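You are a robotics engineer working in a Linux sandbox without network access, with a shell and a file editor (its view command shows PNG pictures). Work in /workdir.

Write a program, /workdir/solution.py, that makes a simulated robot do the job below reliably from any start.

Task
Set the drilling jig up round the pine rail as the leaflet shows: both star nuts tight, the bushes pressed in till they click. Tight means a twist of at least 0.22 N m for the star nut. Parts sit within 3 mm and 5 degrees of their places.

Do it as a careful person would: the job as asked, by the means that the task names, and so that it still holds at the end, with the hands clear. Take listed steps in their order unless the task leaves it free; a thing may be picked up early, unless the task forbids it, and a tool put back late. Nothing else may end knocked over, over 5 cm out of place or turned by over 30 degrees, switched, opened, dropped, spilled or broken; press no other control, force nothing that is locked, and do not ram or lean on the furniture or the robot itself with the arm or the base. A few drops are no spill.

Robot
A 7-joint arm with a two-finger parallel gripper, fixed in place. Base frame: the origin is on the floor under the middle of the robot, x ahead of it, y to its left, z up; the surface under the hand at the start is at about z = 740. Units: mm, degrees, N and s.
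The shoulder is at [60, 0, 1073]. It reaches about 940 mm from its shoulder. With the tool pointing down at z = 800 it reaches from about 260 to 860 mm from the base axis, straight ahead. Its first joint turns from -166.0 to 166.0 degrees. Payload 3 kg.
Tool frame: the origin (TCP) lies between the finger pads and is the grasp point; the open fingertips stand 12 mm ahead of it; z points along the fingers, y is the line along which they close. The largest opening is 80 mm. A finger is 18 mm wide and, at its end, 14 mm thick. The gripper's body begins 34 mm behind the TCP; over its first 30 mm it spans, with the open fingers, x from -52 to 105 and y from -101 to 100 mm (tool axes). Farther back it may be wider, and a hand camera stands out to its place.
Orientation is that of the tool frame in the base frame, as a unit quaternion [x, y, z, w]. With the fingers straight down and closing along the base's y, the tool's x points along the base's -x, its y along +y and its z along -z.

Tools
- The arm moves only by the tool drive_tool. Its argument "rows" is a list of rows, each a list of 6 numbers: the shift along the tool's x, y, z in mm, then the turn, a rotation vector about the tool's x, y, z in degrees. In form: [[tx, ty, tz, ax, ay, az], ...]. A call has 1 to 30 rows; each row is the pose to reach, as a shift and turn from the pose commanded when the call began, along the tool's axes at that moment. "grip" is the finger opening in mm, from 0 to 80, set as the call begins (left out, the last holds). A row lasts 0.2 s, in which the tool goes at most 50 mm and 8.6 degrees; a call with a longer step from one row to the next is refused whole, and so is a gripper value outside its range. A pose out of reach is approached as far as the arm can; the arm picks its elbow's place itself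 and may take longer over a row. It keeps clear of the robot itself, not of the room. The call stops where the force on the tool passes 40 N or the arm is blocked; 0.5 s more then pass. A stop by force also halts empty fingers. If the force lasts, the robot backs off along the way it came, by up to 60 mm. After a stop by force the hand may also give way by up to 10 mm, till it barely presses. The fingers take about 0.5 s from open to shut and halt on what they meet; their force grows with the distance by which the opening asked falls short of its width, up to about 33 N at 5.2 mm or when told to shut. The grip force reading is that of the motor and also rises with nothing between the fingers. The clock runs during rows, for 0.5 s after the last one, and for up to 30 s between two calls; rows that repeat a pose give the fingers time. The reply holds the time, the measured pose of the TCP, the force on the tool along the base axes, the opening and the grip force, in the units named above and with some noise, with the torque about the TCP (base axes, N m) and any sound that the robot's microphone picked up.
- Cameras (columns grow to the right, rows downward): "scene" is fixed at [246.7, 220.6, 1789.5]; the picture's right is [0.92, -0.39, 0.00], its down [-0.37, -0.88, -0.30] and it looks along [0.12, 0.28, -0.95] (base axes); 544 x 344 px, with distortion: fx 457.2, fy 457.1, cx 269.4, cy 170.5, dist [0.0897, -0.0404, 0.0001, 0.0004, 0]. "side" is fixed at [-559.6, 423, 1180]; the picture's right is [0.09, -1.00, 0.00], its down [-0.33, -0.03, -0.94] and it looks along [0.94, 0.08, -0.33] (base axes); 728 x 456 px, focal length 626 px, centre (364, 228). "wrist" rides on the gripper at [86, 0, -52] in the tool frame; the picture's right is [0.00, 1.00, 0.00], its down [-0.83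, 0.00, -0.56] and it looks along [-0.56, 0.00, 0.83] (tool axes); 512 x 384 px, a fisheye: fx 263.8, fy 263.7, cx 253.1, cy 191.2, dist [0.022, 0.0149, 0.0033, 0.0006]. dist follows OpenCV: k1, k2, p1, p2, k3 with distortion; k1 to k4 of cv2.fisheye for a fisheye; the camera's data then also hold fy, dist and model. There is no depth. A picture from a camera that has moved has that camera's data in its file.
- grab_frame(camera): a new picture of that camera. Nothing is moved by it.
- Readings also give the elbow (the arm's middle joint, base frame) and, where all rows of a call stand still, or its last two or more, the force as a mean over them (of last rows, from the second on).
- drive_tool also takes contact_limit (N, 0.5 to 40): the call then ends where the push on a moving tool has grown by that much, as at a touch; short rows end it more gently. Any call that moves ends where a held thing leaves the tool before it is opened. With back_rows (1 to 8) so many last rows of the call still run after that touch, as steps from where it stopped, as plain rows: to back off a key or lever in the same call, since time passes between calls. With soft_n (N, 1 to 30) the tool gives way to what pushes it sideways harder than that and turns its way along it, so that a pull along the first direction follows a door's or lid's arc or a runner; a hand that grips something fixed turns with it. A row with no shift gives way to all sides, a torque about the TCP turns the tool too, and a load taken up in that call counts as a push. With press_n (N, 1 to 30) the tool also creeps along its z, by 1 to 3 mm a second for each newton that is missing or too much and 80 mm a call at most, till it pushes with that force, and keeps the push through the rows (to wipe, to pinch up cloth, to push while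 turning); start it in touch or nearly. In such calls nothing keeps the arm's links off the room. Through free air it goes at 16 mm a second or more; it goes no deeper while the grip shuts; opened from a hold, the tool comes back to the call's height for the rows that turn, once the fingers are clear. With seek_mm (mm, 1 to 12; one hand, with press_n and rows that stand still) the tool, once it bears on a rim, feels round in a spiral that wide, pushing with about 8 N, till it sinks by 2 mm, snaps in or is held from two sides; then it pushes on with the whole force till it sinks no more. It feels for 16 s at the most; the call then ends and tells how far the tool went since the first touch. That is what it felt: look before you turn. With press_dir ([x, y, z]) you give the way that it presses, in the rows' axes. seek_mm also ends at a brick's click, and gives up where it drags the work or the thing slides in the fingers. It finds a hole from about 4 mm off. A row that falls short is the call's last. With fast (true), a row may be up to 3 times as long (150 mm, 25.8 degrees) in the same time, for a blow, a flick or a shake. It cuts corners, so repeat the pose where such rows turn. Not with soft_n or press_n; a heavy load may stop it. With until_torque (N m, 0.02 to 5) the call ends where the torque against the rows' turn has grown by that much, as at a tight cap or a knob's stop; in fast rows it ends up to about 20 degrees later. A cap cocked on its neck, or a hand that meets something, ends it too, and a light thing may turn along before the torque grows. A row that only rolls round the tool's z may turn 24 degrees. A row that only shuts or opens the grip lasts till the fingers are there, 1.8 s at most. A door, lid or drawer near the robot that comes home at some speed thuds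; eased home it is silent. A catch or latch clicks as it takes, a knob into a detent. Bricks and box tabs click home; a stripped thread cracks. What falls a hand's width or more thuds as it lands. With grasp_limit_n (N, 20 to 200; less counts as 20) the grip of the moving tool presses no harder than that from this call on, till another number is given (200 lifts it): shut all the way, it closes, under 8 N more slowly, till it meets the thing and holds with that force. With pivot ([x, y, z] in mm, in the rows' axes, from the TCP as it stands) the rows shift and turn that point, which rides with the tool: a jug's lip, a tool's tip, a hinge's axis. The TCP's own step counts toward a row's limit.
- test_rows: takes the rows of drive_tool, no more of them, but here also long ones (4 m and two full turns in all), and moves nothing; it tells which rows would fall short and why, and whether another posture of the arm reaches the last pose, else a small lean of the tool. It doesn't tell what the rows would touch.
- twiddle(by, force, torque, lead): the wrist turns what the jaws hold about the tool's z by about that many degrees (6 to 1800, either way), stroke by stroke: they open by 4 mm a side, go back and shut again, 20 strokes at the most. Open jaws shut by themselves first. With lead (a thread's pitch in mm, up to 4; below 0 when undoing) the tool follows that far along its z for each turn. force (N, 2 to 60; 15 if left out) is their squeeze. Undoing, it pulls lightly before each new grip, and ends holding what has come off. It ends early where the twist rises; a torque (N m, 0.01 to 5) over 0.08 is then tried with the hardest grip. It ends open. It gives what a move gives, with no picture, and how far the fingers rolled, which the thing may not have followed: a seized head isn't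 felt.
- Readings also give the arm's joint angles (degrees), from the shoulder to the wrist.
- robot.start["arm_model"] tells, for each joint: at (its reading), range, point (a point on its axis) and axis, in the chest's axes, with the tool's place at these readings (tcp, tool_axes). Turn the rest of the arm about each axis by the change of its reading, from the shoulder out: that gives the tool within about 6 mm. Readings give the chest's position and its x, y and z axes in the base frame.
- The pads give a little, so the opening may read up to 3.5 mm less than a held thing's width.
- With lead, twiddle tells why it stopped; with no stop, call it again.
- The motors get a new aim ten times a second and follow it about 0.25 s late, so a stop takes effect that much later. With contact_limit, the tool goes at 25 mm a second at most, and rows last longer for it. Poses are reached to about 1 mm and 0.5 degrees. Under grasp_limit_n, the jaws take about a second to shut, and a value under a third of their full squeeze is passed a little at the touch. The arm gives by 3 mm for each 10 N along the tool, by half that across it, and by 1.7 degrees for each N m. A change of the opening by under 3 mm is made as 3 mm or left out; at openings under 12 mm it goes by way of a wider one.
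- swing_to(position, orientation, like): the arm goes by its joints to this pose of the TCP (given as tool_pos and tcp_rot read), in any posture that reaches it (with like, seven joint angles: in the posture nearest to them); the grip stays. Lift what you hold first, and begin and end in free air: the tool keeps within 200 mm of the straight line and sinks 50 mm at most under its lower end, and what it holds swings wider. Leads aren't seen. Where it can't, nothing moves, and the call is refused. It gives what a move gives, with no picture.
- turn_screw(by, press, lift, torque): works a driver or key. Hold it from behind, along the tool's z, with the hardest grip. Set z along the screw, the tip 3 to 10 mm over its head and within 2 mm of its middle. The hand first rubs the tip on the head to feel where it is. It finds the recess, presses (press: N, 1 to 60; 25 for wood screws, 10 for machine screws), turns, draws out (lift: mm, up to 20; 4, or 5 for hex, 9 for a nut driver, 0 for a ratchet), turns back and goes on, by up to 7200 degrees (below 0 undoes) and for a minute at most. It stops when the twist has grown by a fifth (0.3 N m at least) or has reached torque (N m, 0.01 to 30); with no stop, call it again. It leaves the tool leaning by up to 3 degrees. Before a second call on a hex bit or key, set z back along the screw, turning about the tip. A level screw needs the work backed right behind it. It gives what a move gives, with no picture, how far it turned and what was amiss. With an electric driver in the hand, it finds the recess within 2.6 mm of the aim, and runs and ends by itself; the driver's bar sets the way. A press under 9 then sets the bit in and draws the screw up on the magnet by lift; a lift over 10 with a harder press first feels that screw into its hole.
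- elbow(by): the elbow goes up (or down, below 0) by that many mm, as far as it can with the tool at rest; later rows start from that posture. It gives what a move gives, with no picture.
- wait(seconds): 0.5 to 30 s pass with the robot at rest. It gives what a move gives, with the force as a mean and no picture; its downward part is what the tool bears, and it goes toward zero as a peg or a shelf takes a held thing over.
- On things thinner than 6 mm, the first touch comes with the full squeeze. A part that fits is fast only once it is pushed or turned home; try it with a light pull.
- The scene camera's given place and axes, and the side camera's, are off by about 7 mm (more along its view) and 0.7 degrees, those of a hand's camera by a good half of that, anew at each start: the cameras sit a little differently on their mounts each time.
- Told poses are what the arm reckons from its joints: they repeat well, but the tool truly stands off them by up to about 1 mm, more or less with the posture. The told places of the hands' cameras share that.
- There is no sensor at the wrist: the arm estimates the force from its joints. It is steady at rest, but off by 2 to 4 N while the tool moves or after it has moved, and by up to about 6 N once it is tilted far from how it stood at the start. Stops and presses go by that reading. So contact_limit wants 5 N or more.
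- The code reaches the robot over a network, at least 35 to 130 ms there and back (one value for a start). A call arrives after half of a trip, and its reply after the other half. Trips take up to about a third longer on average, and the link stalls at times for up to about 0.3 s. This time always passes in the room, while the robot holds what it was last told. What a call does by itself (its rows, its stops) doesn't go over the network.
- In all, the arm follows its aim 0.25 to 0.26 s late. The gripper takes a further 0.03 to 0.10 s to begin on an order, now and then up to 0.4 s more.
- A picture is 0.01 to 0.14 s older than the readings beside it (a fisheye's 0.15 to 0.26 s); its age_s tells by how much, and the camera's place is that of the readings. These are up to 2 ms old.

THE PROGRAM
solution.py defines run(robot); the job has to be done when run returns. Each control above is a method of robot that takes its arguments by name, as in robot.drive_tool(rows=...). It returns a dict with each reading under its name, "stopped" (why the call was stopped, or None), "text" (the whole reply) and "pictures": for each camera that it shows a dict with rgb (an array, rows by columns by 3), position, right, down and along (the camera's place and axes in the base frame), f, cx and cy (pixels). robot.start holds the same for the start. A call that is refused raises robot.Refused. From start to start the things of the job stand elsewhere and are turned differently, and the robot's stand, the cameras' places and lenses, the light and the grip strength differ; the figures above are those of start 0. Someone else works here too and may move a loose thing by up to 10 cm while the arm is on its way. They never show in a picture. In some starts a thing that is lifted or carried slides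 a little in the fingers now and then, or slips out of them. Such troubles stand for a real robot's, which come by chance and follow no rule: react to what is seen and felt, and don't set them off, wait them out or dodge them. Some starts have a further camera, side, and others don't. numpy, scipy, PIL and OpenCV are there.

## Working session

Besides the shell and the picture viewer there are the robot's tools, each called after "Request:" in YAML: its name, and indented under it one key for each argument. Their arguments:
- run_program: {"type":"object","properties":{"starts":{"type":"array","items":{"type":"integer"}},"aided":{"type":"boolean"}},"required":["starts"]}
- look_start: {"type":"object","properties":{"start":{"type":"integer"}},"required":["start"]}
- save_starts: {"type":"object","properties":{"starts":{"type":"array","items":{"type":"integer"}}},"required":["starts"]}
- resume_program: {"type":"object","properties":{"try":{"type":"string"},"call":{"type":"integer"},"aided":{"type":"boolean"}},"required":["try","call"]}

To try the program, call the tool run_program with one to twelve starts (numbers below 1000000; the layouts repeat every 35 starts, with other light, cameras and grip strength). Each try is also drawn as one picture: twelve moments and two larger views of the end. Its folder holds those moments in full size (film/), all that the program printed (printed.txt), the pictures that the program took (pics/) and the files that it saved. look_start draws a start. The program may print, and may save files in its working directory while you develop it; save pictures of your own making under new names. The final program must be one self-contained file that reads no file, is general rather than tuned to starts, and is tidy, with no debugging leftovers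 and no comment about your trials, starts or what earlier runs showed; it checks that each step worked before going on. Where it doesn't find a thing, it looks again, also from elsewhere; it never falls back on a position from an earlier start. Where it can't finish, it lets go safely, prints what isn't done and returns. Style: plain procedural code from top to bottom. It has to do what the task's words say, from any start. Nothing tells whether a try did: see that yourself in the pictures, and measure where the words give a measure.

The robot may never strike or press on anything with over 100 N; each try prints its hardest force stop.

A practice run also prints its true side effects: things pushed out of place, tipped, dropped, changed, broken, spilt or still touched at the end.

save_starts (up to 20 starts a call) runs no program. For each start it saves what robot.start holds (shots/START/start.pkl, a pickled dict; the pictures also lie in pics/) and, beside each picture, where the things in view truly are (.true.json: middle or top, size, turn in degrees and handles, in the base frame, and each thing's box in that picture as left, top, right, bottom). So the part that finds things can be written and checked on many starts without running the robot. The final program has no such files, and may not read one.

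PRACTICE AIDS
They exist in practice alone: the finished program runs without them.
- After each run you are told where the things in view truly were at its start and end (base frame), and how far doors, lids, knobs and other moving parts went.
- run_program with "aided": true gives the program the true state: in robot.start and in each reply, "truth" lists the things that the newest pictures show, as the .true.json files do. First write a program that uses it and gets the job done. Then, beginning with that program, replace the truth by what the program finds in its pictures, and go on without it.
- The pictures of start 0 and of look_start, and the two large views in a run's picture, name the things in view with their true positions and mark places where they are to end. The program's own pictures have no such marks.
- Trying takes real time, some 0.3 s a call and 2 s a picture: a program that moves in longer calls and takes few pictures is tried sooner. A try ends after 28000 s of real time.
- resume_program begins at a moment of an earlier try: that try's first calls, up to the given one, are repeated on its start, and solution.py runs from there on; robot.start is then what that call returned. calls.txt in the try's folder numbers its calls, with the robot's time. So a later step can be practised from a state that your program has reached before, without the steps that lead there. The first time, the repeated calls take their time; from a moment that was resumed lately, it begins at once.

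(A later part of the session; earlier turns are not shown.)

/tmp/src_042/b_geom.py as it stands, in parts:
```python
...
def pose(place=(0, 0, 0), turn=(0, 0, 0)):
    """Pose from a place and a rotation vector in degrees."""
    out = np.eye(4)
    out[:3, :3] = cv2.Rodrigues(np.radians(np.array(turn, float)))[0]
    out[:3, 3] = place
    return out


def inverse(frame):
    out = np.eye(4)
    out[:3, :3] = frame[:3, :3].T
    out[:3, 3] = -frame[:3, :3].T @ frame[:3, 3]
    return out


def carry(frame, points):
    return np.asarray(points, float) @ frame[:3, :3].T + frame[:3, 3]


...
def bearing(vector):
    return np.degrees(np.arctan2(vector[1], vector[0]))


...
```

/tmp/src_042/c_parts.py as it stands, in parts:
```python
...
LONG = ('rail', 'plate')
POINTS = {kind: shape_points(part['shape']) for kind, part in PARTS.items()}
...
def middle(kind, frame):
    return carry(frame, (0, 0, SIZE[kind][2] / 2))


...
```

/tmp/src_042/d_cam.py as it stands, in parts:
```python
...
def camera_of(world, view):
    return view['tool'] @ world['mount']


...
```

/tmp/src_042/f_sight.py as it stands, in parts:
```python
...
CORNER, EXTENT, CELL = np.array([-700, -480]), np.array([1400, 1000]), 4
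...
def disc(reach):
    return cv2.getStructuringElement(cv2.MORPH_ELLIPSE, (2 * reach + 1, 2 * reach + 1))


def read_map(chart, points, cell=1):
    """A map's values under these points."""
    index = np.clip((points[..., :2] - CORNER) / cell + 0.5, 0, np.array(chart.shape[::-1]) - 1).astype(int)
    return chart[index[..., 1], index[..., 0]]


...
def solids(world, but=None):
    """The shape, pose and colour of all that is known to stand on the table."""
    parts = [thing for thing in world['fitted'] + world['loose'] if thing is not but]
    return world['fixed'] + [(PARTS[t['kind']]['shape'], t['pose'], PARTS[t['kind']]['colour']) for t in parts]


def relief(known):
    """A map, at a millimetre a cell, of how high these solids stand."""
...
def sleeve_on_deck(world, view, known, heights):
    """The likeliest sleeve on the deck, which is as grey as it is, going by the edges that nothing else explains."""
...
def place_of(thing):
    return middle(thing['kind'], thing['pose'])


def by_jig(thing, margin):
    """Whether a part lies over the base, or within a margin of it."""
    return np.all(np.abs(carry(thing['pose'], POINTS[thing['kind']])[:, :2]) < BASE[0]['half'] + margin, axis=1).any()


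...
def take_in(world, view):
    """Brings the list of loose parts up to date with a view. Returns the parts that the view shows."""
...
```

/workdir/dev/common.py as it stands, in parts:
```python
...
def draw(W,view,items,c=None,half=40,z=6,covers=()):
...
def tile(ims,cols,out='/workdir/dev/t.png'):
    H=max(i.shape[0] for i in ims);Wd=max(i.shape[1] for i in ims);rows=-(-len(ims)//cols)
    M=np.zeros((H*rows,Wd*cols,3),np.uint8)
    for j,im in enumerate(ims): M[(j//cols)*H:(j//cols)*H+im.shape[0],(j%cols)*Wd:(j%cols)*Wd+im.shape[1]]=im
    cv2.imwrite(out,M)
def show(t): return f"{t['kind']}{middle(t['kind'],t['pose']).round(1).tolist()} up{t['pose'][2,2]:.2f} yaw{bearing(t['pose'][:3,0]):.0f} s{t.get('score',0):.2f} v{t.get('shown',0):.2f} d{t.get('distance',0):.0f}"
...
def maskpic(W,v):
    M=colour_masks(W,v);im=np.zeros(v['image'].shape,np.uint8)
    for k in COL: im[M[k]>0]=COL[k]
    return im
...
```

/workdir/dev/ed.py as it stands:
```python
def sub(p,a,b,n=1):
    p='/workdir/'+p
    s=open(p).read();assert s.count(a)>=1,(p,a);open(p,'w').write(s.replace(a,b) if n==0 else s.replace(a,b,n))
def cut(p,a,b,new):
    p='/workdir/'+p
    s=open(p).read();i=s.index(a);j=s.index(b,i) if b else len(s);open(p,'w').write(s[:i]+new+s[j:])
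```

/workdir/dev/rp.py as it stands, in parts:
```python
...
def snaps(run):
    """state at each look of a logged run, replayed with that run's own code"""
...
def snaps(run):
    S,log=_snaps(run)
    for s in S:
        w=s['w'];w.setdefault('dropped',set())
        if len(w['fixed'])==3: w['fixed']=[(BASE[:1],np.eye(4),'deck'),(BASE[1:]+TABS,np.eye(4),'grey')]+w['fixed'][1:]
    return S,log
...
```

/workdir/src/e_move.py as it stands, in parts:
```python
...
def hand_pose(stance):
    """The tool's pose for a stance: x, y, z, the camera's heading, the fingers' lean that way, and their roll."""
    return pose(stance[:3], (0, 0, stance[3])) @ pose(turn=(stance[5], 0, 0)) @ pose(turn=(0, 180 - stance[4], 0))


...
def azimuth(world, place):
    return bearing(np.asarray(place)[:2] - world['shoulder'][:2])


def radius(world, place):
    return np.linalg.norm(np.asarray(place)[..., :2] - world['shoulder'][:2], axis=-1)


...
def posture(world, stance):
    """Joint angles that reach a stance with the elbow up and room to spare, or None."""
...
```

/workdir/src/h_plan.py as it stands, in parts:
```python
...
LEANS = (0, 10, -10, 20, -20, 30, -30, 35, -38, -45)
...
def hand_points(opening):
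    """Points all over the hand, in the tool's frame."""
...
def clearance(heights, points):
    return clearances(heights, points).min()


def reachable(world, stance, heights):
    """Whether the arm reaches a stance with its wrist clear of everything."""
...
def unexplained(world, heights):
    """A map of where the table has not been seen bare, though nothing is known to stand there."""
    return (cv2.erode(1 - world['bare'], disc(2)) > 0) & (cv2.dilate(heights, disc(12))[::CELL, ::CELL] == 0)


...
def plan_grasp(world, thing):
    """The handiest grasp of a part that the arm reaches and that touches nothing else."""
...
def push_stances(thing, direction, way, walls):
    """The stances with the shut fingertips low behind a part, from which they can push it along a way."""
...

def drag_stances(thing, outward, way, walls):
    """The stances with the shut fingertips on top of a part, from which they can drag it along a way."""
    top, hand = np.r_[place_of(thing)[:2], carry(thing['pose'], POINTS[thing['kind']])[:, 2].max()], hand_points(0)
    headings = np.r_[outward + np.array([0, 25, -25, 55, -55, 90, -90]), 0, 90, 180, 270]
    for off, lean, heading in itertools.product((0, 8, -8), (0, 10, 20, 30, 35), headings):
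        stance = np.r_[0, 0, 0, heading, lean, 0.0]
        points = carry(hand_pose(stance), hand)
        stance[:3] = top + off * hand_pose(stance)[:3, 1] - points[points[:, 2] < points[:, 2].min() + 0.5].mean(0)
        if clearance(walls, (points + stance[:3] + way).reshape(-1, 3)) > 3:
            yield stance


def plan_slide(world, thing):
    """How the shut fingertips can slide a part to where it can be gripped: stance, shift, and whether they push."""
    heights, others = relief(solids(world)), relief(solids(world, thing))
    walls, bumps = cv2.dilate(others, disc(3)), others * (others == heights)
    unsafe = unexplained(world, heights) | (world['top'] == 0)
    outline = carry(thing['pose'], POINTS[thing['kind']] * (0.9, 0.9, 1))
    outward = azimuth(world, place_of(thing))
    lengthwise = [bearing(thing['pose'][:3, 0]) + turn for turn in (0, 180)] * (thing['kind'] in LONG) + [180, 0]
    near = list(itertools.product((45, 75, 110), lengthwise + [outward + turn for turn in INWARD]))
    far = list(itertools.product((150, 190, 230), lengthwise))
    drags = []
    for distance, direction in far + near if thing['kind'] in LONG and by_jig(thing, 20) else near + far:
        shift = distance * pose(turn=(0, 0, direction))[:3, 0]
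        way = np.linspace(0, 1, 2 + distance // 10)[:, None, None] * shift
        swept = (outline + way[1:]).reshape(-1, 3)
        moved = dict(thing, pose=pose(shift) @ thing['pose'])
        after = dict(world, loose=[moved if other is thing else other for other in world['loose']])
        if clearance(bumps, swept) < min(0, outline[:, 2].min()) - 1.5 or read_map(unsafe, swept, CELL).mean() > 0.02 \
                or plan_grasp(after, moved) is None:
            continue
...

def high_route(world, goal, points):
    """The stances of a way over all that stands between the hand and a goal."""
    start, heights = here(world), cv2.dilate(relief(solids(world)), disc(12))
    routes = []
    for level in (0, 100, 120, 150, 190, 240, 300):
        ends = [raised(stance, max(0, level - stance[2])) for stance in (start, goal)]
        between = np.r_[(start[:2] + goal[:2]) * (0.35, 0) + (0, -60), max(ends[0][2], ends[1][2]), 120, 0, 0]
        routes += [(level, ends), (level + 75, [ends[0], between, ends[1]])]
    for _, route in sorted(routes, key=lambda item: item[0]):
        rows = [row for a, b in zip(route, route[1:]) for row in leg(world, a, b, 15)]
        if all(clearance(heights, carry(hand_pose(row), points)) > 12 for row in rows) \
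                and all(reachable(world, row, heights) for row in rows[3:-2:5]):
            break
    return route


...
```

Request:
run_program:
  starts: [4,10,15,24,32,34]

```text
start 4: the program ran to its end; ended at 1675 s after 721 calls; force stops 0; side effects: none; picture: runs/046_start4/film.png
truly, at the start (base frame, mm): rest pad middle [320.0, 724.0, 746.0], turned -142.0 degrees; rest pad middle [316.0, 837.0, 746.0], turned -97.0 degrees; round locating stop middle [333.0, 326.0, 753.0], turned 116.0 degrees; round locating stop middle [677.0, 569.0, 753.0], turned -28.0 degrees; round locating stop middle [171.0, 828.0, 753.0], turned -25.0 degrees; pine rail blank middle [189.0, 722.0, 750.0], turned 28.0 degrees; spacer sleeve middle [64.0, 794.0, 756.0], turned 150.0 degrees; spacer sleeve middle [80.0, 589.0, 756.0], turned 129.0 degrees; drill plate middle [460.0, 608.0, 759.0], turned -45.0 degrees; drill bush middle [470.0, 380.0, 752.0], turned 134.0 degrees; drill bush middle [719.0, 322.0, 751.0], turned 115.0 degrees; star nut middle [291.0, 416.0, 754.0], turned -158.0 degrees; star nut middle [650.0, 399.0, 754.0], turned 32.0 degrees
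truly, at the end (base frame, mm): rest pad middle [329.0, 565.0, 762.0], turned 135.0 degrees; rest pad middle [416.0, 477.0, 762.0], turned 135.0 degrees; round locating stop middle [356.0, 592.0, 769.0], turned 120.0 degrees; round locating stop middle [346.0, 494.0, 769.0], turned -54.0 degrees; round locating stop middle [444.0, 505.0, 769.0], turned -101.0 degrees; pine rail blank middle [372.0, 521.0, 778.0], turned 135.0 degrees; spacer sleeve middle [292.0, 601.0, 772.0], turned 31.0 degrees; spacer sleeve middle [453.0, 441.0, 772.0], turned 25.0 degrees; drill plate middle [372.0, 522.0, 793.0], turned -45.0 degrees; drill bush middle [422.0, 472.0, 801.0], turned 131.0 degrees; drill bush middle [323.0, 571.0, 801.0], turned 125.0 degrees; star nut middle [293.0, 601.0, 812.0], turned 62.0 degrees; star nut middle [452.0, 441.0, 812.0], turned -1.0 degrees; jig leaflet middle [561.0, 808.0, 873.0], turned -48.0 degrees
The sleeve has slipped out of the fingers.
The sleeve has slipped out of the fingers.
The sleeve has slipped out of the fingers.
The sleeve has slipped out of the fingers.
The sleeve has slipped out of the fingers.
The bush has slipped out of the fingers.
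The bush has slipped out of the fingers.
The bush has slipped out of the fingers.
The bush has slipped out of the fingers.
The bush has slipped out of the fingers.
The bush has slipped out of the fingers.
The jig is set up.

start 10: the program ran to its end; ended at 529 s after 213 calls; force stops 0; side effects: none; picture: runs/046_start10/film.png
truly, at the start (base frame, mm): rest pad middle [443.0, 330.0, 746.0], turned 58.0 degrees; rest pad middle [357.0, 534.0, 746.0], turned 112.0 degrees; round locating stop middle [631.0, 23.0, 753.0], turned 109.0 degrees; round locating stop middle [457.0, 181.0, 753.0], turned 116.0 degrees; round locating stop middle [502.0, 623.0, 753.0], turned -22.0 degrees; pine rail blank middle [203.0, 545.0, 750.0], turned -49.0 degrees; spacer sleeve middle [436.0, 743.0, 756.0], turned 127.0 degrees; spacer sleeve middle [434.0, 612.0, 756.0], turned 75.0 degrees; drill plate middle [636.0, 502.0, 759.0], turned -45.0 degrees; drill bush middle [442.0, 243.0, 751.0], turned 122.0 degrees; drill bush middle [751.0, 386.0, 751.0], turned 86.0 degrees; star nut middle [531.0, 246.0, 754.0], turned -22.0 degrees; star nut middle [659.0, 232.0, 754.0], turned 35.0 degrees
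truly, at the end (base frame, mm): rest pad middle [505.0, 459.0, 762.0], turned -44.0 degrees; rest pad middle [593.0, 371.0, 762.0], turned 135.0 degrees; round locating stop middle [522.0, 388.0, 769.0], turned 108.0 degrees; round locating stop middle [532.0, 486.0, 769.0], turned 116.0 degrees; round locating stop middle [620.0, 398.0, 769.0], turned -22.0 degrees; pine rail blank middle [203.0, 545.0, 750.0], turned -49.0 degrees; spacer sleeve middle [416.0, 818.0, 756.0], turned 111.0 degrees; spacer sleeve middle [469.0, 495.0, 772.0], turned -69.0 degrees; drill plate middle [636.0, 502.0, 759.0], turned -45.0 degrees; drill bush middle [442.0, 243.0, 751.0], turned 122.0 degrees; drill bush middle [751.0, 386.0, 751.0], turned 86.0 degrees; star nut middle [531.0, 246.0, 754.0], turned -22.0 degrees; star nut middle [659.0, 232.0, 754.0], turned 35.0 degrees; thumb nut middle [150.0, 779.0, 747.0], turned -45.0 degrees; lock ring middle [218.0, 838.0, 748.0], turned -45.0 degrees; baffle disc middle [93.0, 836.0, 745.0], turned -45.0 degrees
The sleeve has slipped out of the fingers.
The sleeve has slipped out of the fingers.
Not done: sleeve, rail, plate, nut, nut, bush, bush.

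start 15: the program ran to its end; ended at 1880 s after 766 calls; force stops 0; side effects: none; picture: runs/046_start15/film.png
truly, at the start (base frame, mm): rest pad middle [645.0, 399.0, 746.0], turned 64.0 degrees; rest pad middle [751.0, 442.0, 746.0], turned -62.0 degrees; round locating stop middle [453.0, -236.0, 753.0], turned -135.0 degrees; round locating stop middle [502.0, 28.0, 753.0], turned -17.0 degrees; round locating stop middle [767.0, 537.0, 753.0], turned 56.0 degrees; pine rail blank middle [458.0, 325.0, 750.0], turned 16.0 degrees; spacer sleeve middle [790.0, 296.0, 756.0], turned -166.0 degrees; spacer sleeve middle [683.0, 299.0, 756.0], turned 130.0 degrees; drill plate middle [755.0, 105.0, 759.0], turned -90.0 degrees; drill bush middle [847.0, -55.0, 751.0], turned 165.0 degrees; drill bush middle [668.0, -271.0, 751.0], turned 83.0 degrees; star nut middle [726.0, -153.0, 754.0], turned -169.0 degrees; star nut middle [387.0, -260.0, 754.0], turned -32.0 degrees
truly, at the end (base frame, mm): rest pad middle [632.0, 167.0, 762.0], turned -90.0 degrees; rest pad middle [632.0, 43.0, 762.0], turned -90.0 degrees; round locating stop middle [670.0, 43.0, 769.0], turned -136.0 degrees; round locating stop middle [671.0, 167.0, 769.0], turned -15.0 degrees; round locating stop middle [594.0, 105.0, 769.0], turned -157.0 degrees; pine rail blank middle [632.0, 105.0, 778.0], turned 90.0 degrees; spacer sleeve middle [632.0, 218.0, 772.0], turned 89.0 degrees; spacer sleeve middle [632.0, -8.0, 772.0], turned 125.0 degrees; drill plate middle [632.0, 105.0, 793.0], turned -90.0 degrees; drill bush middle [632.0, 175.0, 801.0], turned 148.0 degrees; drill bush middle [632.0, 35.0, 801.0], turned 178.0 degrees; star nut middle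 [632.0, 218.0, 812.0], turned 141.0 degrees; star nut middle [632.0, -8.0, 812.0], turned -38.0 degrees; jig leaflet middle [982.0, 211.0, 873.0], turned -94.0 degrees
The sleeve has slipped out of the fingers.
The sleeve has slipped out of the fingers.
The sleeve has slipped out of the fingers.
The sleeve has slipped out of the fingers.
The bush has slipped out of the fingers.
The bush has slipped out of the fingers.
The bush has slipped out of the fingers.
The bush has slipped out of the fingers.
The jig is set up.

start 24: the program ran to its end; ended at 1592 s after 653 calls; force stops 0; side effects: none; picture: runs/046_start24/film.png
truly, at the start (base frame, mm): rest pad middle [587.0, 294.0, 746.0], turned -179.0 degrees; rest pad middle [653.0, 205.0, 746.0], turned 71.0 degrees; round locating stop middle [660.0, -309.0, 753.0], turned 177.0 degrees; round locating stop middle [467.0, -46.0, 753.0], turned -150.0 degrees; round locating stop middle [562.0, 219.0, 753.0], turned -170.0 degrees; pine rail blank middle [854.0, 263.0, 750.0], turned 162.0 degrees; spacer sleeve middle [394.0, 157.0, 756.0], turned -164.0 degrees; spacer sleeve middle [507.0, 247.0, 756.0], turned -148.0 degrees; drill plate middle [705.0, 5.0, 759.0], turned -90.0 degrees; drill bush middle [496.0, -365.0, 751.0], turned 8.0 degrees; drill bush middle [688.0, -186.0, 751.0], turned -64.0 degrees; star nut middle [356.0, -241.0, 754.0], turned 80.0 degrees; star nut middle [753.0, -178.0, 754.0], turned -146.0 degrees
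truly, at the end (base frame, mm): rest pad middle [582.0, -57.0, 762.0], turned 90.0 degrees; rest pad middle [582.0, 66.0, 762.0], turned -90.0 degrees; round locating stop middle [544.0, 5.0, 769.0], turned 177.0 degrees; round locating stop middle [621.0, 67.0, 769.0], turned -149.0 degrees; round locating stop middle [621.0, -57.0, 769.0], turned 71.0 degrees; pine rail blank middle [582.0, 5.0, 778.0], turned -90.0 degrees; spacer sleeve middle [582.0, -108.0, 772.0], turned -142.0 degrees; spacer sleeve middle [582.0, 118.0, 772.0], turned 101.0 degrees; drill plate middle [582.0, 5.0, 793.0], turned -90.0 degrees; drill bush middle [582.0, 75.0, 801.0], turned 138.0 degrees; drill bush middle [582.0, -65.0, 801.0], turned 4.0 degrees; star nut middle [582.0, -108.0, 812.0], turned 21.0 degrees; star nut middle [582.0, 118.0, 812.0], turned -159.0 degrees; jig leaflet middle [910.0, -62.0, 873.0], turned -91.0 degrees
The sleeve has slipped out of the fingers.
The sleeve has slipped out of the fingers.
The sleeve has slipped out of the fingers.
The sleeve has slipped out of the fingers.
The sleeve has slipped out of the fingers.
The bush has slipped out of the fingers.
The bush has slipped out of the fingers.
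The bush has slipped out of the fingers.
The bush has slipped out of the fingers.
The bush has slipped out of the fingers.
The jig is set up.

start 32: the program ran to its end; ended at 1237 s after 483 calls; force stops 0; side effects: none; picture: runs/046_start32/film.png
truly, at the start (base frame, mm): rest pad middle [701.0, 53.0, 746.0], turned -163.0 degrees; rest pad middle [482.0, 289.0, 746.0], turned -67.0 degrees; round locating stop middle [752.0, -336.0, 753.0], turned -65.0 degrees; round locating stop middle [567.0, -552.0, 753.0], turned 162.0 degrees; round locating stop middle [617.0, 130.0, 753.0], turned 56.0 degrees; pine rail blank middle [462.0, 148.0, 750.0], turned -28.0 degrees; spacer sleeve middle [698.0, 159.0, 756.0], turned -102.0 degrees; spacer sleeve middle [428.0, -16.0, 756.0], turned -130.0 degrees; drill plate middle [705.0, -145.0, 759.0], turned -90.0 degrees; drill bush middle [756.0, -243.0, 751.0], turned -139.0 degrees; drill bush middle [542.0, -428.0, 751.0], turned -121.0 degrees; star nut middle [457.0, -173.0, 754.0], turned 39.0 degrees; star nut middle [706.0, -402.0, 754.0], turned -33.0 degrees; thumb nut middle [557.0, 395.0, 747.0], turned -90.0 degrees
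truly, at the end (base frame, mm): rest pad middle [582.0, -83.0, 762.0], turned 90.0 degrees; rest pad middle [582.0, -207.0, 762.0], turned -90.0 degrees; round locating stop middle [620.0, -83.0, 769.0], turned -64.0 degrees; round locating stop middle [544.0, -145.0, 769.0], turned -168.0 degrees; round locating stop middle [620.0, -207.0, 769.0], turned 57.0 degrees; pine rail blank middle [462.0, 148.0, 750.0], turned -28.0 degrees; spacer sleeve middle [582.0, -32.0, 772.0], turned 166.0 degrees; spacer sleeve middle [544.0, -61.0, 768.0], turned -126.0 degrees; drill plate middle [705.0, -145.0, 759.0], turned -90.0 degrees; drill bush middle [756.0, -243.0, 751.0], turned -139.0 degrees; drill bush middle [542.0, -428.0, 751.0], turned -121.0 degrees; star nut middle [457.0, -173.0, 754.0], turned 39.0 degrees; star nut middle [706.0, -402.0, 754.0], turned -33.0 degrees; jig leaflet middle [908.0, -279.0, 873.0], turned -84.0 degrees
The sleeve has slipped out of the fingers.
The sleeve has slipped out of the fingers.
Not done: sleeve, rail, plate, nut, nut, bush, bush.

start 34: the program ran to its end; ended at 1111 s after 406 calls; force stops 0; side effects: none; picture: runs/046_start34/film.png
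truly, at the start (base frame, mm): rest pad middle [762.0, -97.0, 746.0], turned -27.0 degrees; rest pad middle [771.0, 50.0, 746.0], turned 53.0 degrees; round locating stop middle [461.0, -479.0, 753.0], turned 154.0 degrees; round locating stop middle [711.0, -513.0, 753.0], turned 178.0 degrees; round locating stop middle [681.0, 93.0, 753.0], turned 58.0 degrees; pine rail blank middle [471.0, 49.0, 750.0], turned -127.0 degrees; spacer sleeve middle [691.0, 257.0, 756.0], turned 95.0 degrees; spacer sleeve middle [661.0, 156.0, 756.0], turned 137.0 degrees; drill plate middle [705.0, -145.0, 759.0], turned -90.0 degrees; drill bush middle [461.0, -228.0, 751.0], turned 53.0 degrees; drill bush middle [544.0, -543.0, 751.0], turned -8.0 degrees; star nut middle [713.0, -424.0, 754.0], turned 57.0 degrees; star nut middle [337.0, -408.0, 754.0], turned -35.0 degrees
truly, at the end (base frame, mm): rest pad middle [582.0, -207.0, 762.0], turned -90.0 degrees; rest pad middle [582.0, -83.0, 762.0], turned 90.0 degrees; round locating stop middle [621.0, -83.0, 769.0], turned 153.0 degrees; round locating stop middle [544.0, -145.0, 769.0], turned 173.0 degrees; round locating stop middle [621.0, -207.0, 769.0], turned 78.0 degrees; pine rail blank middle [582.0, -146.0, 778.0], turned -90.0 degrees; spacer sleeve middle [582.0, -258.0, 772.0], turned 81.0 degrees; spacer sleeve middle [582.0, -32.0, 772.0], turned 114.0 degrees; drill plate middle [582.0, -145.0, 793.0], turned -90.0 degrees; drill bush middle [549.0, -90.0, 768.0], turned 90.0 degrees; drill bush middle [544.0, -543.0, 751.0], turned -8.0 degrees; star nut middle [582.0, -32.0, 812.0], turned 21.0 degrees; star nut middle [582.0, -258.0, 812.0], turned -38.0 degrees; jig leaflet middle [933.0,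 -226.0, 873.0], turned -87.0 degrees
The stop has slipped out of the fingers.
The sleeve has slipped out of the fingers.
The sleeve has slipped out of the fingers.
The sleeve has slipped out of the fingers.
The sleeve has slipped out of the fingers.
The bush has slipped out of the fingers.
Not done: bush, bush.
```

```bash
cd /workdir; for s in 10 32 34; do echo == $s; awk '/inject/{n=NR} {a[NR]=$0} END{for(i=n;i<=NR&&i<n+18;i++)print a[i]}' runs/046_start$s/trace.txt | grep -v "measure_hold: True\|make_room: False" | cut -c1-170; done; cat runs/046_start10/printed.txt | tail -3
```

```text
== 10
[150] inject sleeve at [-137.0, -7.0, 96.0, 90.0, -1.0, 0.0]
[158 292s] seated: sleeve False NONE
[172 327s] search: sleeve[-313.3, 152.5, 16.0] up1.00 yaw-0 s0.99; sleeve[-143.8, 26.4, 27.9] up0.00 yaw-109 s0.82
[183 354s] pick_up: sleeve[-143.8, 26.4, 27.9] up0.00 yaw-109 s0.82 -> [-143.2, 18.7, 32.7, -72.4, 35.0, 0.0] direct=False m7 cost 127
[188 372s] put_down: [-180.3, -139.6, 81.7, -255.6, -45.0, 0.1]
[195 383s] pick_up: sleeve[-178.9, -143.3, 18.3] up-0.99 yaw-166 s0.70 -> [-180.2, -139.1, 27.0, 105.0, 0.0, 0.0] direct=True m7 cost 2
[199 393s] insert: True off [-0.3, 0.7, 0.7, 359.8, -0.3, 0.1]
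[203 398s] seated: sleeve True [-0.1, -0.2, -0.2] tilt 0.6
[206 402s] pick_up: sleeve[-313.3, 152.5, 16.0] up1.00 yaw-0 s0.99 FAILED
[206 402s] slide_free: False [-313.0, 151.7, 86.9, -269.8, 19.8, 0.0]
[208 435s] search: sleeve[-378.7, 193.8, 16.0] up1.00 yaw0 s0.98
[208 435s] slide_free: False [-286.2, -137.7, 253.9, 89.6, -21.6, 0.2]
[210 466s] search: sleeve[-378.7, 193.9, 16.0] up1.00 yaw-0 s0.98
== 32
[327] inject sleeve at [-183.0, 41.0, 67.0, -270.0, -1.0, 0.0]
[335 830s] search: sleeve[-114.9, 397.3, 53.4] up0.45 yaw-0 s0.83; sleeve[-188.6, 41.8, 16.0] up1.00 yaw0 s0.90
[342 850s] pick_up: sleeve[-188.6, 41.8, 16.0] up1.00 yaw0 s0.90 -> [-188.8, 42.3, 27.0, 135.0, 0.0, 0.0] direct=True m7 cost 1
[346 860s] insert: True off [0.5, 0.6, 0.2, -359.8, 0.3, 0.3]
[350 865s] seated: sleeve True [0.1, 0.1, 0.1] tilt 0.3
[350 865s] slide_free: False [-113.0, -0.6, 103.0, 89.7, -0.1, -0.0]
[373 928s] search: sleeve[-75.9, 71.2, 32.0] up1.00 yaw-0 s0.63
[375 934s] pick_up: sleeve[-75.9, 71.2, 32.0] up1.00 yaw-0 s0.63 FAILED
[404 1014s] search: sleeve[-49.6, 62.1, 32.0] up1.00 yaw-0 s0.64
[406 1025s] pick_up: sleeve[-49.6, 62.1, 32.0] up1.00 yaw-0 s0.64 FAILED
[435 1107s] search: 
[435 1107s] slide_free: False [-0.3, 27.4, 127.2, -110.1, 0.2, 0.2]
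[457 1169s] search: 
== 34
[360] inject bush at [-101.0, -8.0, 117.0, -180.0, -1.0, -0.0]
[368 1006s] seated: bush False NONE
[374 1014s] seated: bush False NONE
[380 1027s] search: bush[398.0, -37.1, 11.5] up1.00 yaw0 s0.98; bush[-54.6, -33.3, 27.8] up0.00 yaw179 s0.90
[380 1027s] slide_free: False [-113.9, -8.3, 163.8, 9.8, -14.8, -0.0]
[390 1054s] search: bush[399.0, -37.8, 11.5] up1.00 yaw0 s0.97; bush[-55.1, -33.5, 27.8] up0.00 yaw-179 s0.82
[390 1054s] slide_free: False [277.9, -141.8, 256.8, -269.8, -21.9, 0.5]
[398 1078s] search: bush[-54.3, -33.8, 27.8] up0.00 yaw-180 s0.81; bush[398.0, -38.1, 11.5] up1.00 yaw0 s0.95
[398 1078s] slide_free: False [278.4, 99.7, 267.4, -269.9, -11.9, 0.2]
[405 1100s] search: bush[399.3, -38.1, 11.5] up1.00 yaw0 s0.92; bush[-54.3, -34.0, 27.8] up0.00 yaw-178 s0.81
[405 1100s] slide_free: False [-0.6, 89.4, 256.8, -269.9, -21.6, -0.2]
cpu 127
The sleeve has slipped out of the fingers.
The sleeve has slipped out of the fingers.
Not done: sleeve, rail, plate, nut, nut, bush, bush.
```

```bash
cd /workdir; cat > /tmp/e7.py <<'EOF'
exec(open('dev/ed.py').read())
p='src/h_plan.py'
cut(p,"def drag_stances(","def plan_slide(",'''def drag_stances(world, thing, walls):
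    """The stances with the shut fingertips on top of a part, from which they can drag it."""
    top, hand = np.r_[place_of(thing)[:2], carry(thing['pose'], POINTS[thing['kind']])[:, 2].max()], hand_points(0)
    headings = np.r_[azimuth(world, top) + np.array([0, 25, -25, 55, -55]), 0, 90, 180, 270]
    for off, lean, heading in itertools.product(((0, 0, 0), (0, 9, 0), (0, -9, 0), (-8, 0, 0)), LEANS[:8], headings):
        stance = np.r_[0, 0, 0, heading, lean, 0.0]
        points = carry(hand_pose(stance), hand)
        stance[:3] = carry(pose(top, (0, 0, heading)), off) - points[points[:, 2] < points[:, 2].min() + 0.5].mean(0)
        if clearance(walls, points + stance[:3]) > 1 and reachable(world, stance, walls):
            yield stance


''')
cut(p,"    drags = []\n","def high_route(",'''    tops, hand, drag = list(drag_stances(world, thing, walls))[:30], hand_points(0), None
    for distance, direction in far + near if thing['kind'] in LONG and by_jig(thing, 20) else near + far:
        shift = distance * pose(turn=(0, 0, direction))[:3, 0]
        way = np.linspace(0, 1, 2 + distance // 10)[:, None, None] * shift
        swept = (outline + way[1:]).reshape(-1, 3)
        moved = dict(thing, pose=pose(shift) @ thing['pose'])
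        after = dict(world, loose=[moved if other is thing else other for other in world['loose']])
        if clearance(bumps, swept) < min(0, outline[:, 2].min()) - 1.5 or read_map(unsafe, swept, CELL).mean() > 0.02 \\
                or plan_grasp(after, moved) is None:
            continue
        for stance in push_stances(thing, direction, way, walls):
            if reachable(world, stance, walls) and reachable(world, stance + np.r_[shift, 0, 0, 0], walls):
                return stance, shift, True
        drag = drag or next(((stance, shift, False) for stance in tops
                             if clearance(walls, carry(hand_pose(stance), hand) + way) > 1
                             and reachable(world, stance + np.r_[shift, 0, 0, 0], walls)), None)
    return drag


''')
EOF
python3 /tmp/e7.py; awk 'length>120' src/*.py; sed -n 9,22p src/f_sight.py
cat > dev/q62.py <<'EOF'
exec(open('/workdir/dev/rp.py').read())
for run,kind,n in (('046_start10','sleeve',2),('046_start34','bush',14),('044_start9','bush',6),('044_start30','bush',8)):
    S,log=snaps('/workdir/runs/'+run)
    for s in S[-n::2]:
        w=s['w'];take_in(w,s['view'])
        for t in w['loose']:
            if t['kind']==kind and (kind=='sleeve' or by_jig(t,-5)):
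                t0=time.process_time();p=plan_slide(w,t)
                print(run,s['i'],show(t)[:44],plan_grasp(w,t) is not None,p and (p[0].round().tolist(),p[1].round().tolist(),p[2]),'%.1fs'%(time.process_time()-t0))
EOF
OMP_NUM_THREADS=1 timeout 570 python3 dev/q62.py | cut -c1-200
```

```text
def disc(reach):
    return cv2.getStructuringElement(cv2.MORPH_ELLIPSE, (2 * reach + 1, 2 * reach + 1))


def read_map(chart, points, cell=1):
    """A map's values under these points."""
    index = np.clip((points[..., :2] - CORNER) / cell + 0.5, 0, np.array(chart.shape[::-1]) - 1).astype(int)
    return chart[index[..., 1], index[..., 0]]


def clearances(heights, points):
    """How far these points stand over a map of heights."""
    return points[..., 2] - read_map(heights, points)

046_start10 210 sleeve[-378.7, 193.9, 16.0] up1.00 yaw-0 s0. False None 46.1s
046_start34 378 bush[-54.9, -33.1, 27.8] up0.00 yaw180 s0.94 False ([-53.0, -40.0, 54.0, 105.0, -10.0, 0.0], [-8.0, -44.0, 0.0], False) 6.0s
046_start34 382 bush[-52.2, -33.4, 27.8] up0.00 yaw-175 s0.8 False ([-50.0, -40.0, 54.0, 104.0, -10.0, 0.0], [-8.0, -44.0, 0.0], False) 4.6s
046_start34 386 bush[-54.9, -33.9, 27.8] up0.00 yaw-180 s0.8 False ([-53.0, -41.0, 54.0, 105.0, -10.0, 0.0], [-8.0, -44.0, 0.0], False) 5.2s
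046_start34 390 bush[-54.4, -34.1, 27.8] up0.00 yaw-179 s0.7 False ([-53.0, -41.0, 54.0, 105.0, -10.0, 0.0], [-8.0, -44.0, 0.0], False) 5.2s
046_start34 394 bush[-54.6, -33.3, 27.8] up0.00 yaw-179 s0.8 False ([-53.0, -40.0, 54.0, 105.0, -10.0, 0.0], [-8.0, -44.0, 0.0], False) 5.1s
046_start34 398 bush[-54.3, -33.8, 27.8] up0.00 yaw-180 s0.8 False ([-53.0, -41.0, 54.0, 105.0, -10.0, 0.0], [-8.0, -44.0, 0.0], False) 4.8s
046_start34 403 bush[-54.4, -24.6, 27.8] up0.00 yaw3 s0.83 v False ([-51.0, -39.0, 54.0, 105.0, -10.0, 0.0], [-8.0, -44.0, 0.0], False) 1.6s
044_start30 377 bush[30.1, -35.7, 27.8] up0.00 yaw92 s0.92 v False ([37.0, -45.0, 54.0, 180.0, -10.0, 0.0], [45.0, 0.0, 0.0], False) 3.7s
044_start30 382 bush[32.0, -32.2, 27.5] up1.00 yaw0 s0.77 v0 False ([32.0, -41.0, 52.0, 180.0, 0.0, 0.0], [-12.0, -43.0, 0.0], False) 3.6s
044_start30 386 bush[29.2, -33.7, 27.8] up0.00 yaw91 s0.87 v False ([36.0, -43.0, 54.0, 180.0, -10.0, 0.0], [45.0, 0.0, 0.0], False) 3.9s
044_start30 390 bush[31.5, -34.7, 27.8] up0.00 yaw90 s0.85 v False ([35.0, -43.0, 52.0, 20.0, 0.0, 0.0], [45.0, 0.0, 0.0], False) 3.9s
```

```bash
cd /workdir; cat > dev/q65.py <<'EOF'
exec(open('/workdir/dev/rp.py').read())
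S,log=snaps('/workdir/runs/046_start10');s=S[-1];w=s['w'];take_in(w,s['view'])
t=[t for t in w['loose'] if t['kind']=='sleeve'][0];print(show(t),radius(w,place_of(t)),w['shoulder'])
az=azimuth(w,place_of(t));u=pose(turn=(0,0,az))[:2,0]
for turn,lean in ((0,20),(0,30),(0,35),(180,-38),(180,-45),(150,-45)):
    for z in (27,47):
        r=max([r for r in range(780,920,2) if posture(w,np.r_[w['shoulder'][:2]+r*u,z,az+turn,lean,0]) is not None] or [0]);print(turn,lean,z,r,end=' | ')
print()
others=relief(solids(w,t));walls=cv2.dilate(others,disc(3))
print([s.round().tolist() for s in drag_stances(w,t,walls)])
heights=relief(solids(w));unsafe=unexplained(w,heights)|(w['top']==0)
for d in (0,30,60): print(read_map(unsafe,carry(pose(np.r_[-d*u,0])@t['pose'],POINTS['sleeve']),CELL).mean())
print(w['arm']['range'])
ims=[]
S,log=snaps('/workdir/runs/046_start32');c=np.array((-84,-38,28.));V=S[-30:]
def d(s):
    cam=camera_of(s['w'],s['view']);p=carry(inverse(cam),c);return np.linalg.norm(p)+150*np.arctan2(np.hypot(*p[:2]),p[2])
V.sort(key=d);used=[]
for s in V:
    e=camera_of(s['w'],s['view'])[:3,3]
    if all(np.linalg.norm(e-u)>60 for u in used) and len(used)<4:
        used.append(e);ims.append(draw(s['w'],s['view'],[],c,half=55,z=3));print(s['i'],e.round())
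tile(ims,4)
EOF
OMP_NUM_THREADS=1 timeout 570 python3 dev/q65.py; grep "inject\|search" runs/046_start32/trace.txt | cut -c1-200 | head -8
```

```text
sleeve[-379.2, 194.1, 16.0] up1.00 yaw-0 s0.95 v0.80 d512 895.6903949372776 [ -50.66238463 -639.12851296  333.57642786]
0 20 27 856 | 0 20 47 860 | 0 30 27 876 | 0 30 47 882 | 0 35 27 884 | 0 35 47 888 | 180 -38 27 886 | 180 -38 47 892 | 180 -45 27 890 | 180 -45 47 898 | 150 -45 27 880 | 150 -45 47 886 | 
[]
0.0
0.0
0.0
[[-164.  164.]
 [ -99.   99.]
 [-164.  164.]
 [   6.  174.]
 [-164.  164.]
 [ -33.  179.]
 [-209.  119.]]
429 [-110.   -0.  180.]
472 [  -1. -120.  180.]
453 [ -1. -21. 210.]
457 [ 29. 110. 180.]
[50 100s] search: pad[-464.1, -150.0, 6.0] up1.00 yaw115 s1.02
[131] inject sleeve at [-70.0, -18.0, 97.0, 90.0, -1.0, -0.0]
[161 320s] search: sleeve[-46.7, 63.4, 32.0] up1.00 yaw-0 s0.63; sleeve[-304.1, 118.1, 16.0] up1.00 yaw0 s0.97
[192 408s] search: sleeve[-49.3, 62.0, 32.0] up1.00 yaw-0 s0.65; sleeve[-304.1, 118.1, 16.0] up1.00 yaw0 s0.97
[222 499s] search: sleeve[-47.6, 62.2, 32.0] up1.00 yaw-0 s0.62; sleeve[-304.1, 118.1, 16.0] up1.00 yaw0 s0.97
[252 591s] search: sleeve[-43.3, 57.5, 46.1] up0.98 yaw-23 s0.68; sleeve[-304.1, 118.1, 16.0] up1.00 yaw0 s0.97
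[283 686s] search: sleeve[-46.3, 62.4, 32.0] up1.00 yaw-0 s0.62; sleeve[-304.1, 118.1, 16.0] up1.00 yaw0 s0.97
[318 788s] search: sleeve[-304.1, 118.1, 16.0] up1.00 yaw0 s0.97
```

View /workdir/dev/t.png

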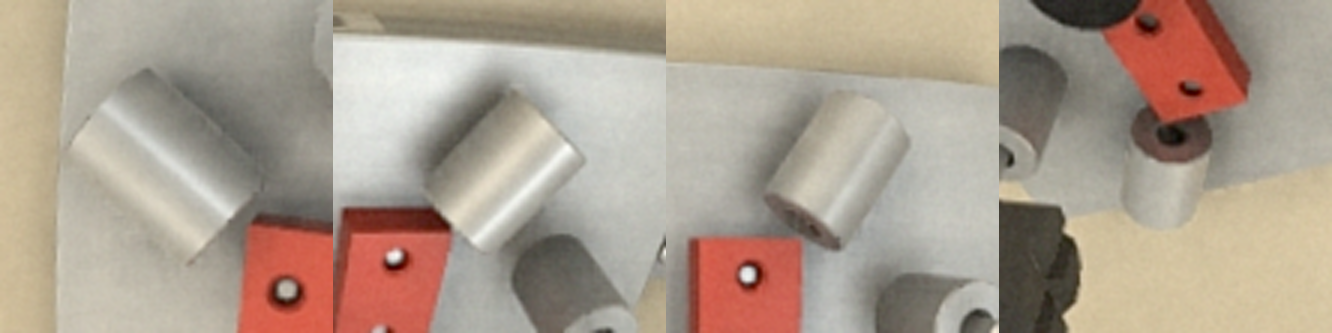

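```bash
cd /workdir; cat > /tmp/e8.py <<'EOF'
exec(open('dev/ed.py').read())
p='src/h_plan.py'
sub(p,"""    headings = np.r_[azimuth(world, top) + np.array([0, 25, -25, 55, -55]), 0, 90, 180, 270]
    for off, lean, heading in itertools.product(((0, 0, 0), (0, 9, 0), (0, -9, 0), (-8, 0, 0)), LEANS[:8], headings):
""","""    headings = np.r_[azimuth(world, top) + np.array([0, 25, -25, 55, -55, 180]), 0, 90, 180, 270]
    offsets = (0, 0, 0), (0, 9, 0), (0, -9, 0), (-8, 0, 0), (8, 0, 0)
    for off, lean, heading in itertools.product(offsets, LEANS, headings):
""")
sub(p,"""        if clearance(bumps, swept) < min(0, outline[:, 2].min()) - 1.5 or read_map(unsafe, swept, CELL).mean() > 0.02 \\
                or plan_grasp(after, moved) is None:
            continue
        for stance in push_stances(thing, direction, way, walls):
            if reachable(world, stance, walls) and reachable(world, stance + np.r_[shift, 0, 0, 0], walls):
                return stance, shift, True
        drag = drag or next(((stance, shift, False) for stance in tops
                             if clearance(walls, carry(hand_pose(stance), hand) + way) > 1
                             and reachable(world, stance + np.r_[shift, 0, 0, 0], walls)), None)
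    return drag
""","""        if clearance(bumps, swept) < min(0, outline[:, 2].min()) - 1.5 or read_map(unsafe, swept, CELL).mean() > 0.02:
            continue
        pushes = ((stance, shift, True) for stance in push_stances(thing, direction, way, walls))
        drags = ((stance, shift, False) for stance in ([] if drag else tops)
                 if clearance(walls, carry(hand_pose(stance), hand) + way) > 1)
        plan = next((plan for plan in itertools.chain(pushes, drags) if reachable(world, plan[0], walls)
                     and reachable(world, plan[0] + np.r_[shift, 0, 0, 0], walls)), None)
        if plan and plan_grasp(after, moved):
            if plan[2]:
                return plan
            drag = plan
    return drag
""")
EOF
python3 /tmp/e8.py; OMP_NUM_THREADS=1 timeout 300 python3 dev/q62.py | cut -c1-200 | sed -n '1,3p;9,12p'
cat > dev/q66.py <<'EOF'
exec(open('/workdir/dev/rp.py').read())
S,log=snaps('/workdir/runs/046_start32');c=np.array((-84,-38,28.));ims=[];rec=[]
r0=refine
def refine(w,v,k,f,kn,fr):
    r=r0(w,v,k,f,kn,fr);print('    ',middle(k,f).round().tolist(),'->',middle(k,r[0]).round().tolist(),'yaw %.0f share %.2f'%(bearing(r[0][:3,0]),r[1]));return r
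b0=best_of
for s in S:
    if 140<s['i']<162 and s['fn'][0]=='search' and np.linalg.norm(camera_of(s['w'],s['view'])[:3,3]-c)<260:
        w=s['w'];v=s['view'];rec=(rec+[v])[-3:];w['recent']=rec;known=solids(dict(w,loose=[]))
        print(s['i'],camera_of(w,v)[:3,3].round());t=sleeve_on_deck(w,v,known,relief(known));print('  ',t and show(t))
        ims.append(draw(w,dict(v,image=maskpic(w,v)[:,:,::-1].astype(np.float32)*.5+v['image']*.5),[],c,half=55,z=3))
tile(ims,5)
EOF
OMP_NUM_THREADS=1 timeout 250 python3 dev/q66.py; sed -n '/^def spot/,/^def merit/p;/^def refine/,/^def explain/p' src/f_sight.py
```

```text
046_start10 210 sleeve[-378.7, 193.9, 16.0] up1.00 yaw-0 s0. False ([-378.0, 192.0, 48.0, 291.0, -45.0, 0.0], [45.0, 0.0, 0.0], False) 11.2s
046_start34 378 bush[-54.9, -33.1, 27.8] up0.00 yaw180 s0.94 False ([-53.0, -40.0, 54.0, 105.0, -10.0, 0.0], [-8.0, -44.0, 0.0], False) 2.6s
046_start34 382 bush[-52.2, -33.4, 27.8] up0.00 yaw-175 s0.8 False ([-50.0, -40.0, 54.0, 104.0, -10.0, 0.0], [-8.0, -44.0, 0.0], False) 1.7s
044_start30 377 bush[30.1, -35.7, 27.8] up0.00 yaw92 s0.92 v False ([39.0, -38.0, 52.0, 255.0, 0.0, 0.0], [45.0, 0.0, 0.0], False) 2.3s
044_start30 382 bush[32.0, -32.2, 27.5] up1.00 yaw0 s0.77 v0 False ([32.0, -41.0, 52.0, 180.0, 0.0, 0.0], [-12.0, -43.0, 0.0], False) 2.5s
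044_start30 386 bush[29.2, -33.7, 27.8] up0.00 yaw91 s0.87 v False ([36.0, -43.0, 54.0, 255.0, 10.0, 0.0], [45.0, 0.0, 0.0], False) 2.2s
044_start30 390 bush[31.5, -34.7, 27.8] up0.00 yaw90 s0.85 v False ([38.0, -44.0, 54.0, 255.0, 10.0, 0.0], [45.0, 0.0, 0.0], False) 2.2s
153 [  -1. -120.  180.]
     [-80.0, -41.0, 28.0] -> [-80.0, -41.0, 28.0] yaw 138 share 0.86
     [126.0, 46.0, 28.0] -> [127.0, 44.0, 28.0] yaw 44 share 0.45
     [-114.0, 32.0, 28.0] -> [-114.0, 32.0, 28.0] yaw 132 share 0.36
   None
155 [-110.   -0.  180.]
     [-22.0, -31.0, 32.0] -> [-21.0, -31.0, 32.0] yaw -0 share 0.52
     [108.0, -20.0, 28.0] -> [108.0, -20.0, 28.0] yaw -2 share 0.49
     [121.0, 20.0, 28.0] -> [123.0, 20.0, 28.0] yaw 1 share 0.45
   None
157 [ -0. -21. 209.]
     [58.0, -6.0, 28.0] -> [58.0, -5.0, 28.0] yaw -0 share 0.58
     [49.0, -6.0, 28.0] -> [49.0, -5.0, 28.0] yaw 0 share 0.51
     [-82.0, -40.0, 28.0] -> [-82.0, -39.0, 28.0] yaw 147 share 0.72
   None
159 [109.  -0. 181.]
     [-148.0, 22.0, 28.0] -> [-153.0, 22.0, 28.0] yaw -0 share 0.41
     [-84.0, -38.0, 28.0] -> [-85.0, -38.0, 28.0] yaw 144 share 0.88
     [-125.0, 20.0, 28.0] -> [-125.0, 21.0, 28.0] yaw -0 share 0.37
   None
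161 [ 30. 109. 180.]
     [143.0, -21.0, 28.0] -> [143.0, -21.0, 28.0] yaw 123 share 0.31
     [4.0, -10.0, 28.0] -> [4.0, -11.0, 28.0] yaw 91 share 0.42
     [2.0, -16.0, 28.0] -> [1.0, -15.0, 28.0] yaw 89 share 0.45
   None
def refine(world, views, kind, frame, known, free):
    """Lays a guess on the edges of views, keeping it level unless it is free. Returns the pose and the share met."""
    spread = [4, 4, 4, 10, 10, 12] if free else [4, 4, 12]
    step = 0.8 + np.linalg.norm(middle(kind, frame) - camera_of(world, views[-1])[:3, 3]) / 250

    def placing(numbers):
        return nudged(kind, frame, *(np.split(numbers, 2) if free else (np.r_[numbers[:2], 0], (0, 0, numbers[2]))))
    sights = [(view, PARTS[kind]['shape'], placing, covers_of(view, known)) for view in views]
    numbers, share = fit_edges(world, sights, spread, [8, 5, 5, 3, 2, 2] if free else [5, 3, 2, 2], step)
    return placing(numbers), share


def explain(world, view, mask, kinds, known, heights, alike):
def spot(world, view):
    """The loose parts that a view shows."""
    wanted = [kind for kind in PARTS if missing(world, kind)]
    found = []
    for colour in sorted({PARTS[kind]['colour'] for kind in wanted}):
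        kinds = [kind for kind in wanted if PARTS[kind]['colour'] == colour]
        sure = [thing for thing in world['loose'] if thing['kind'] not in kinds and thing['score'] > 0.85]
        known = solids(dict(world, loose=sure))
        heights = relief(known)
        found += [explain(world, view, blob, kinds, known, heights, blends(colour))
                  for name in (('grey', 'steel') if colour == 'grey' else (colour,))
                  for blob in blobs(world, view, colour_masks(world, view)[name], blends(colour))]
        if colour == 'grey' and 'sleeve' in world['dropped']:
            found.append(sleeve_on_deck(world, view, known, heights))
    found = [thing for thing in found if thing and thing['score'] > 0.62 and thing['shown'] > 0.5
             and read_map(world['ours'], place_of(thing), CELL)]
    return [thing for thing in found if thing is max((t for t in found if same_part(t, thing)), key=merit)]


def merit(thing):
```

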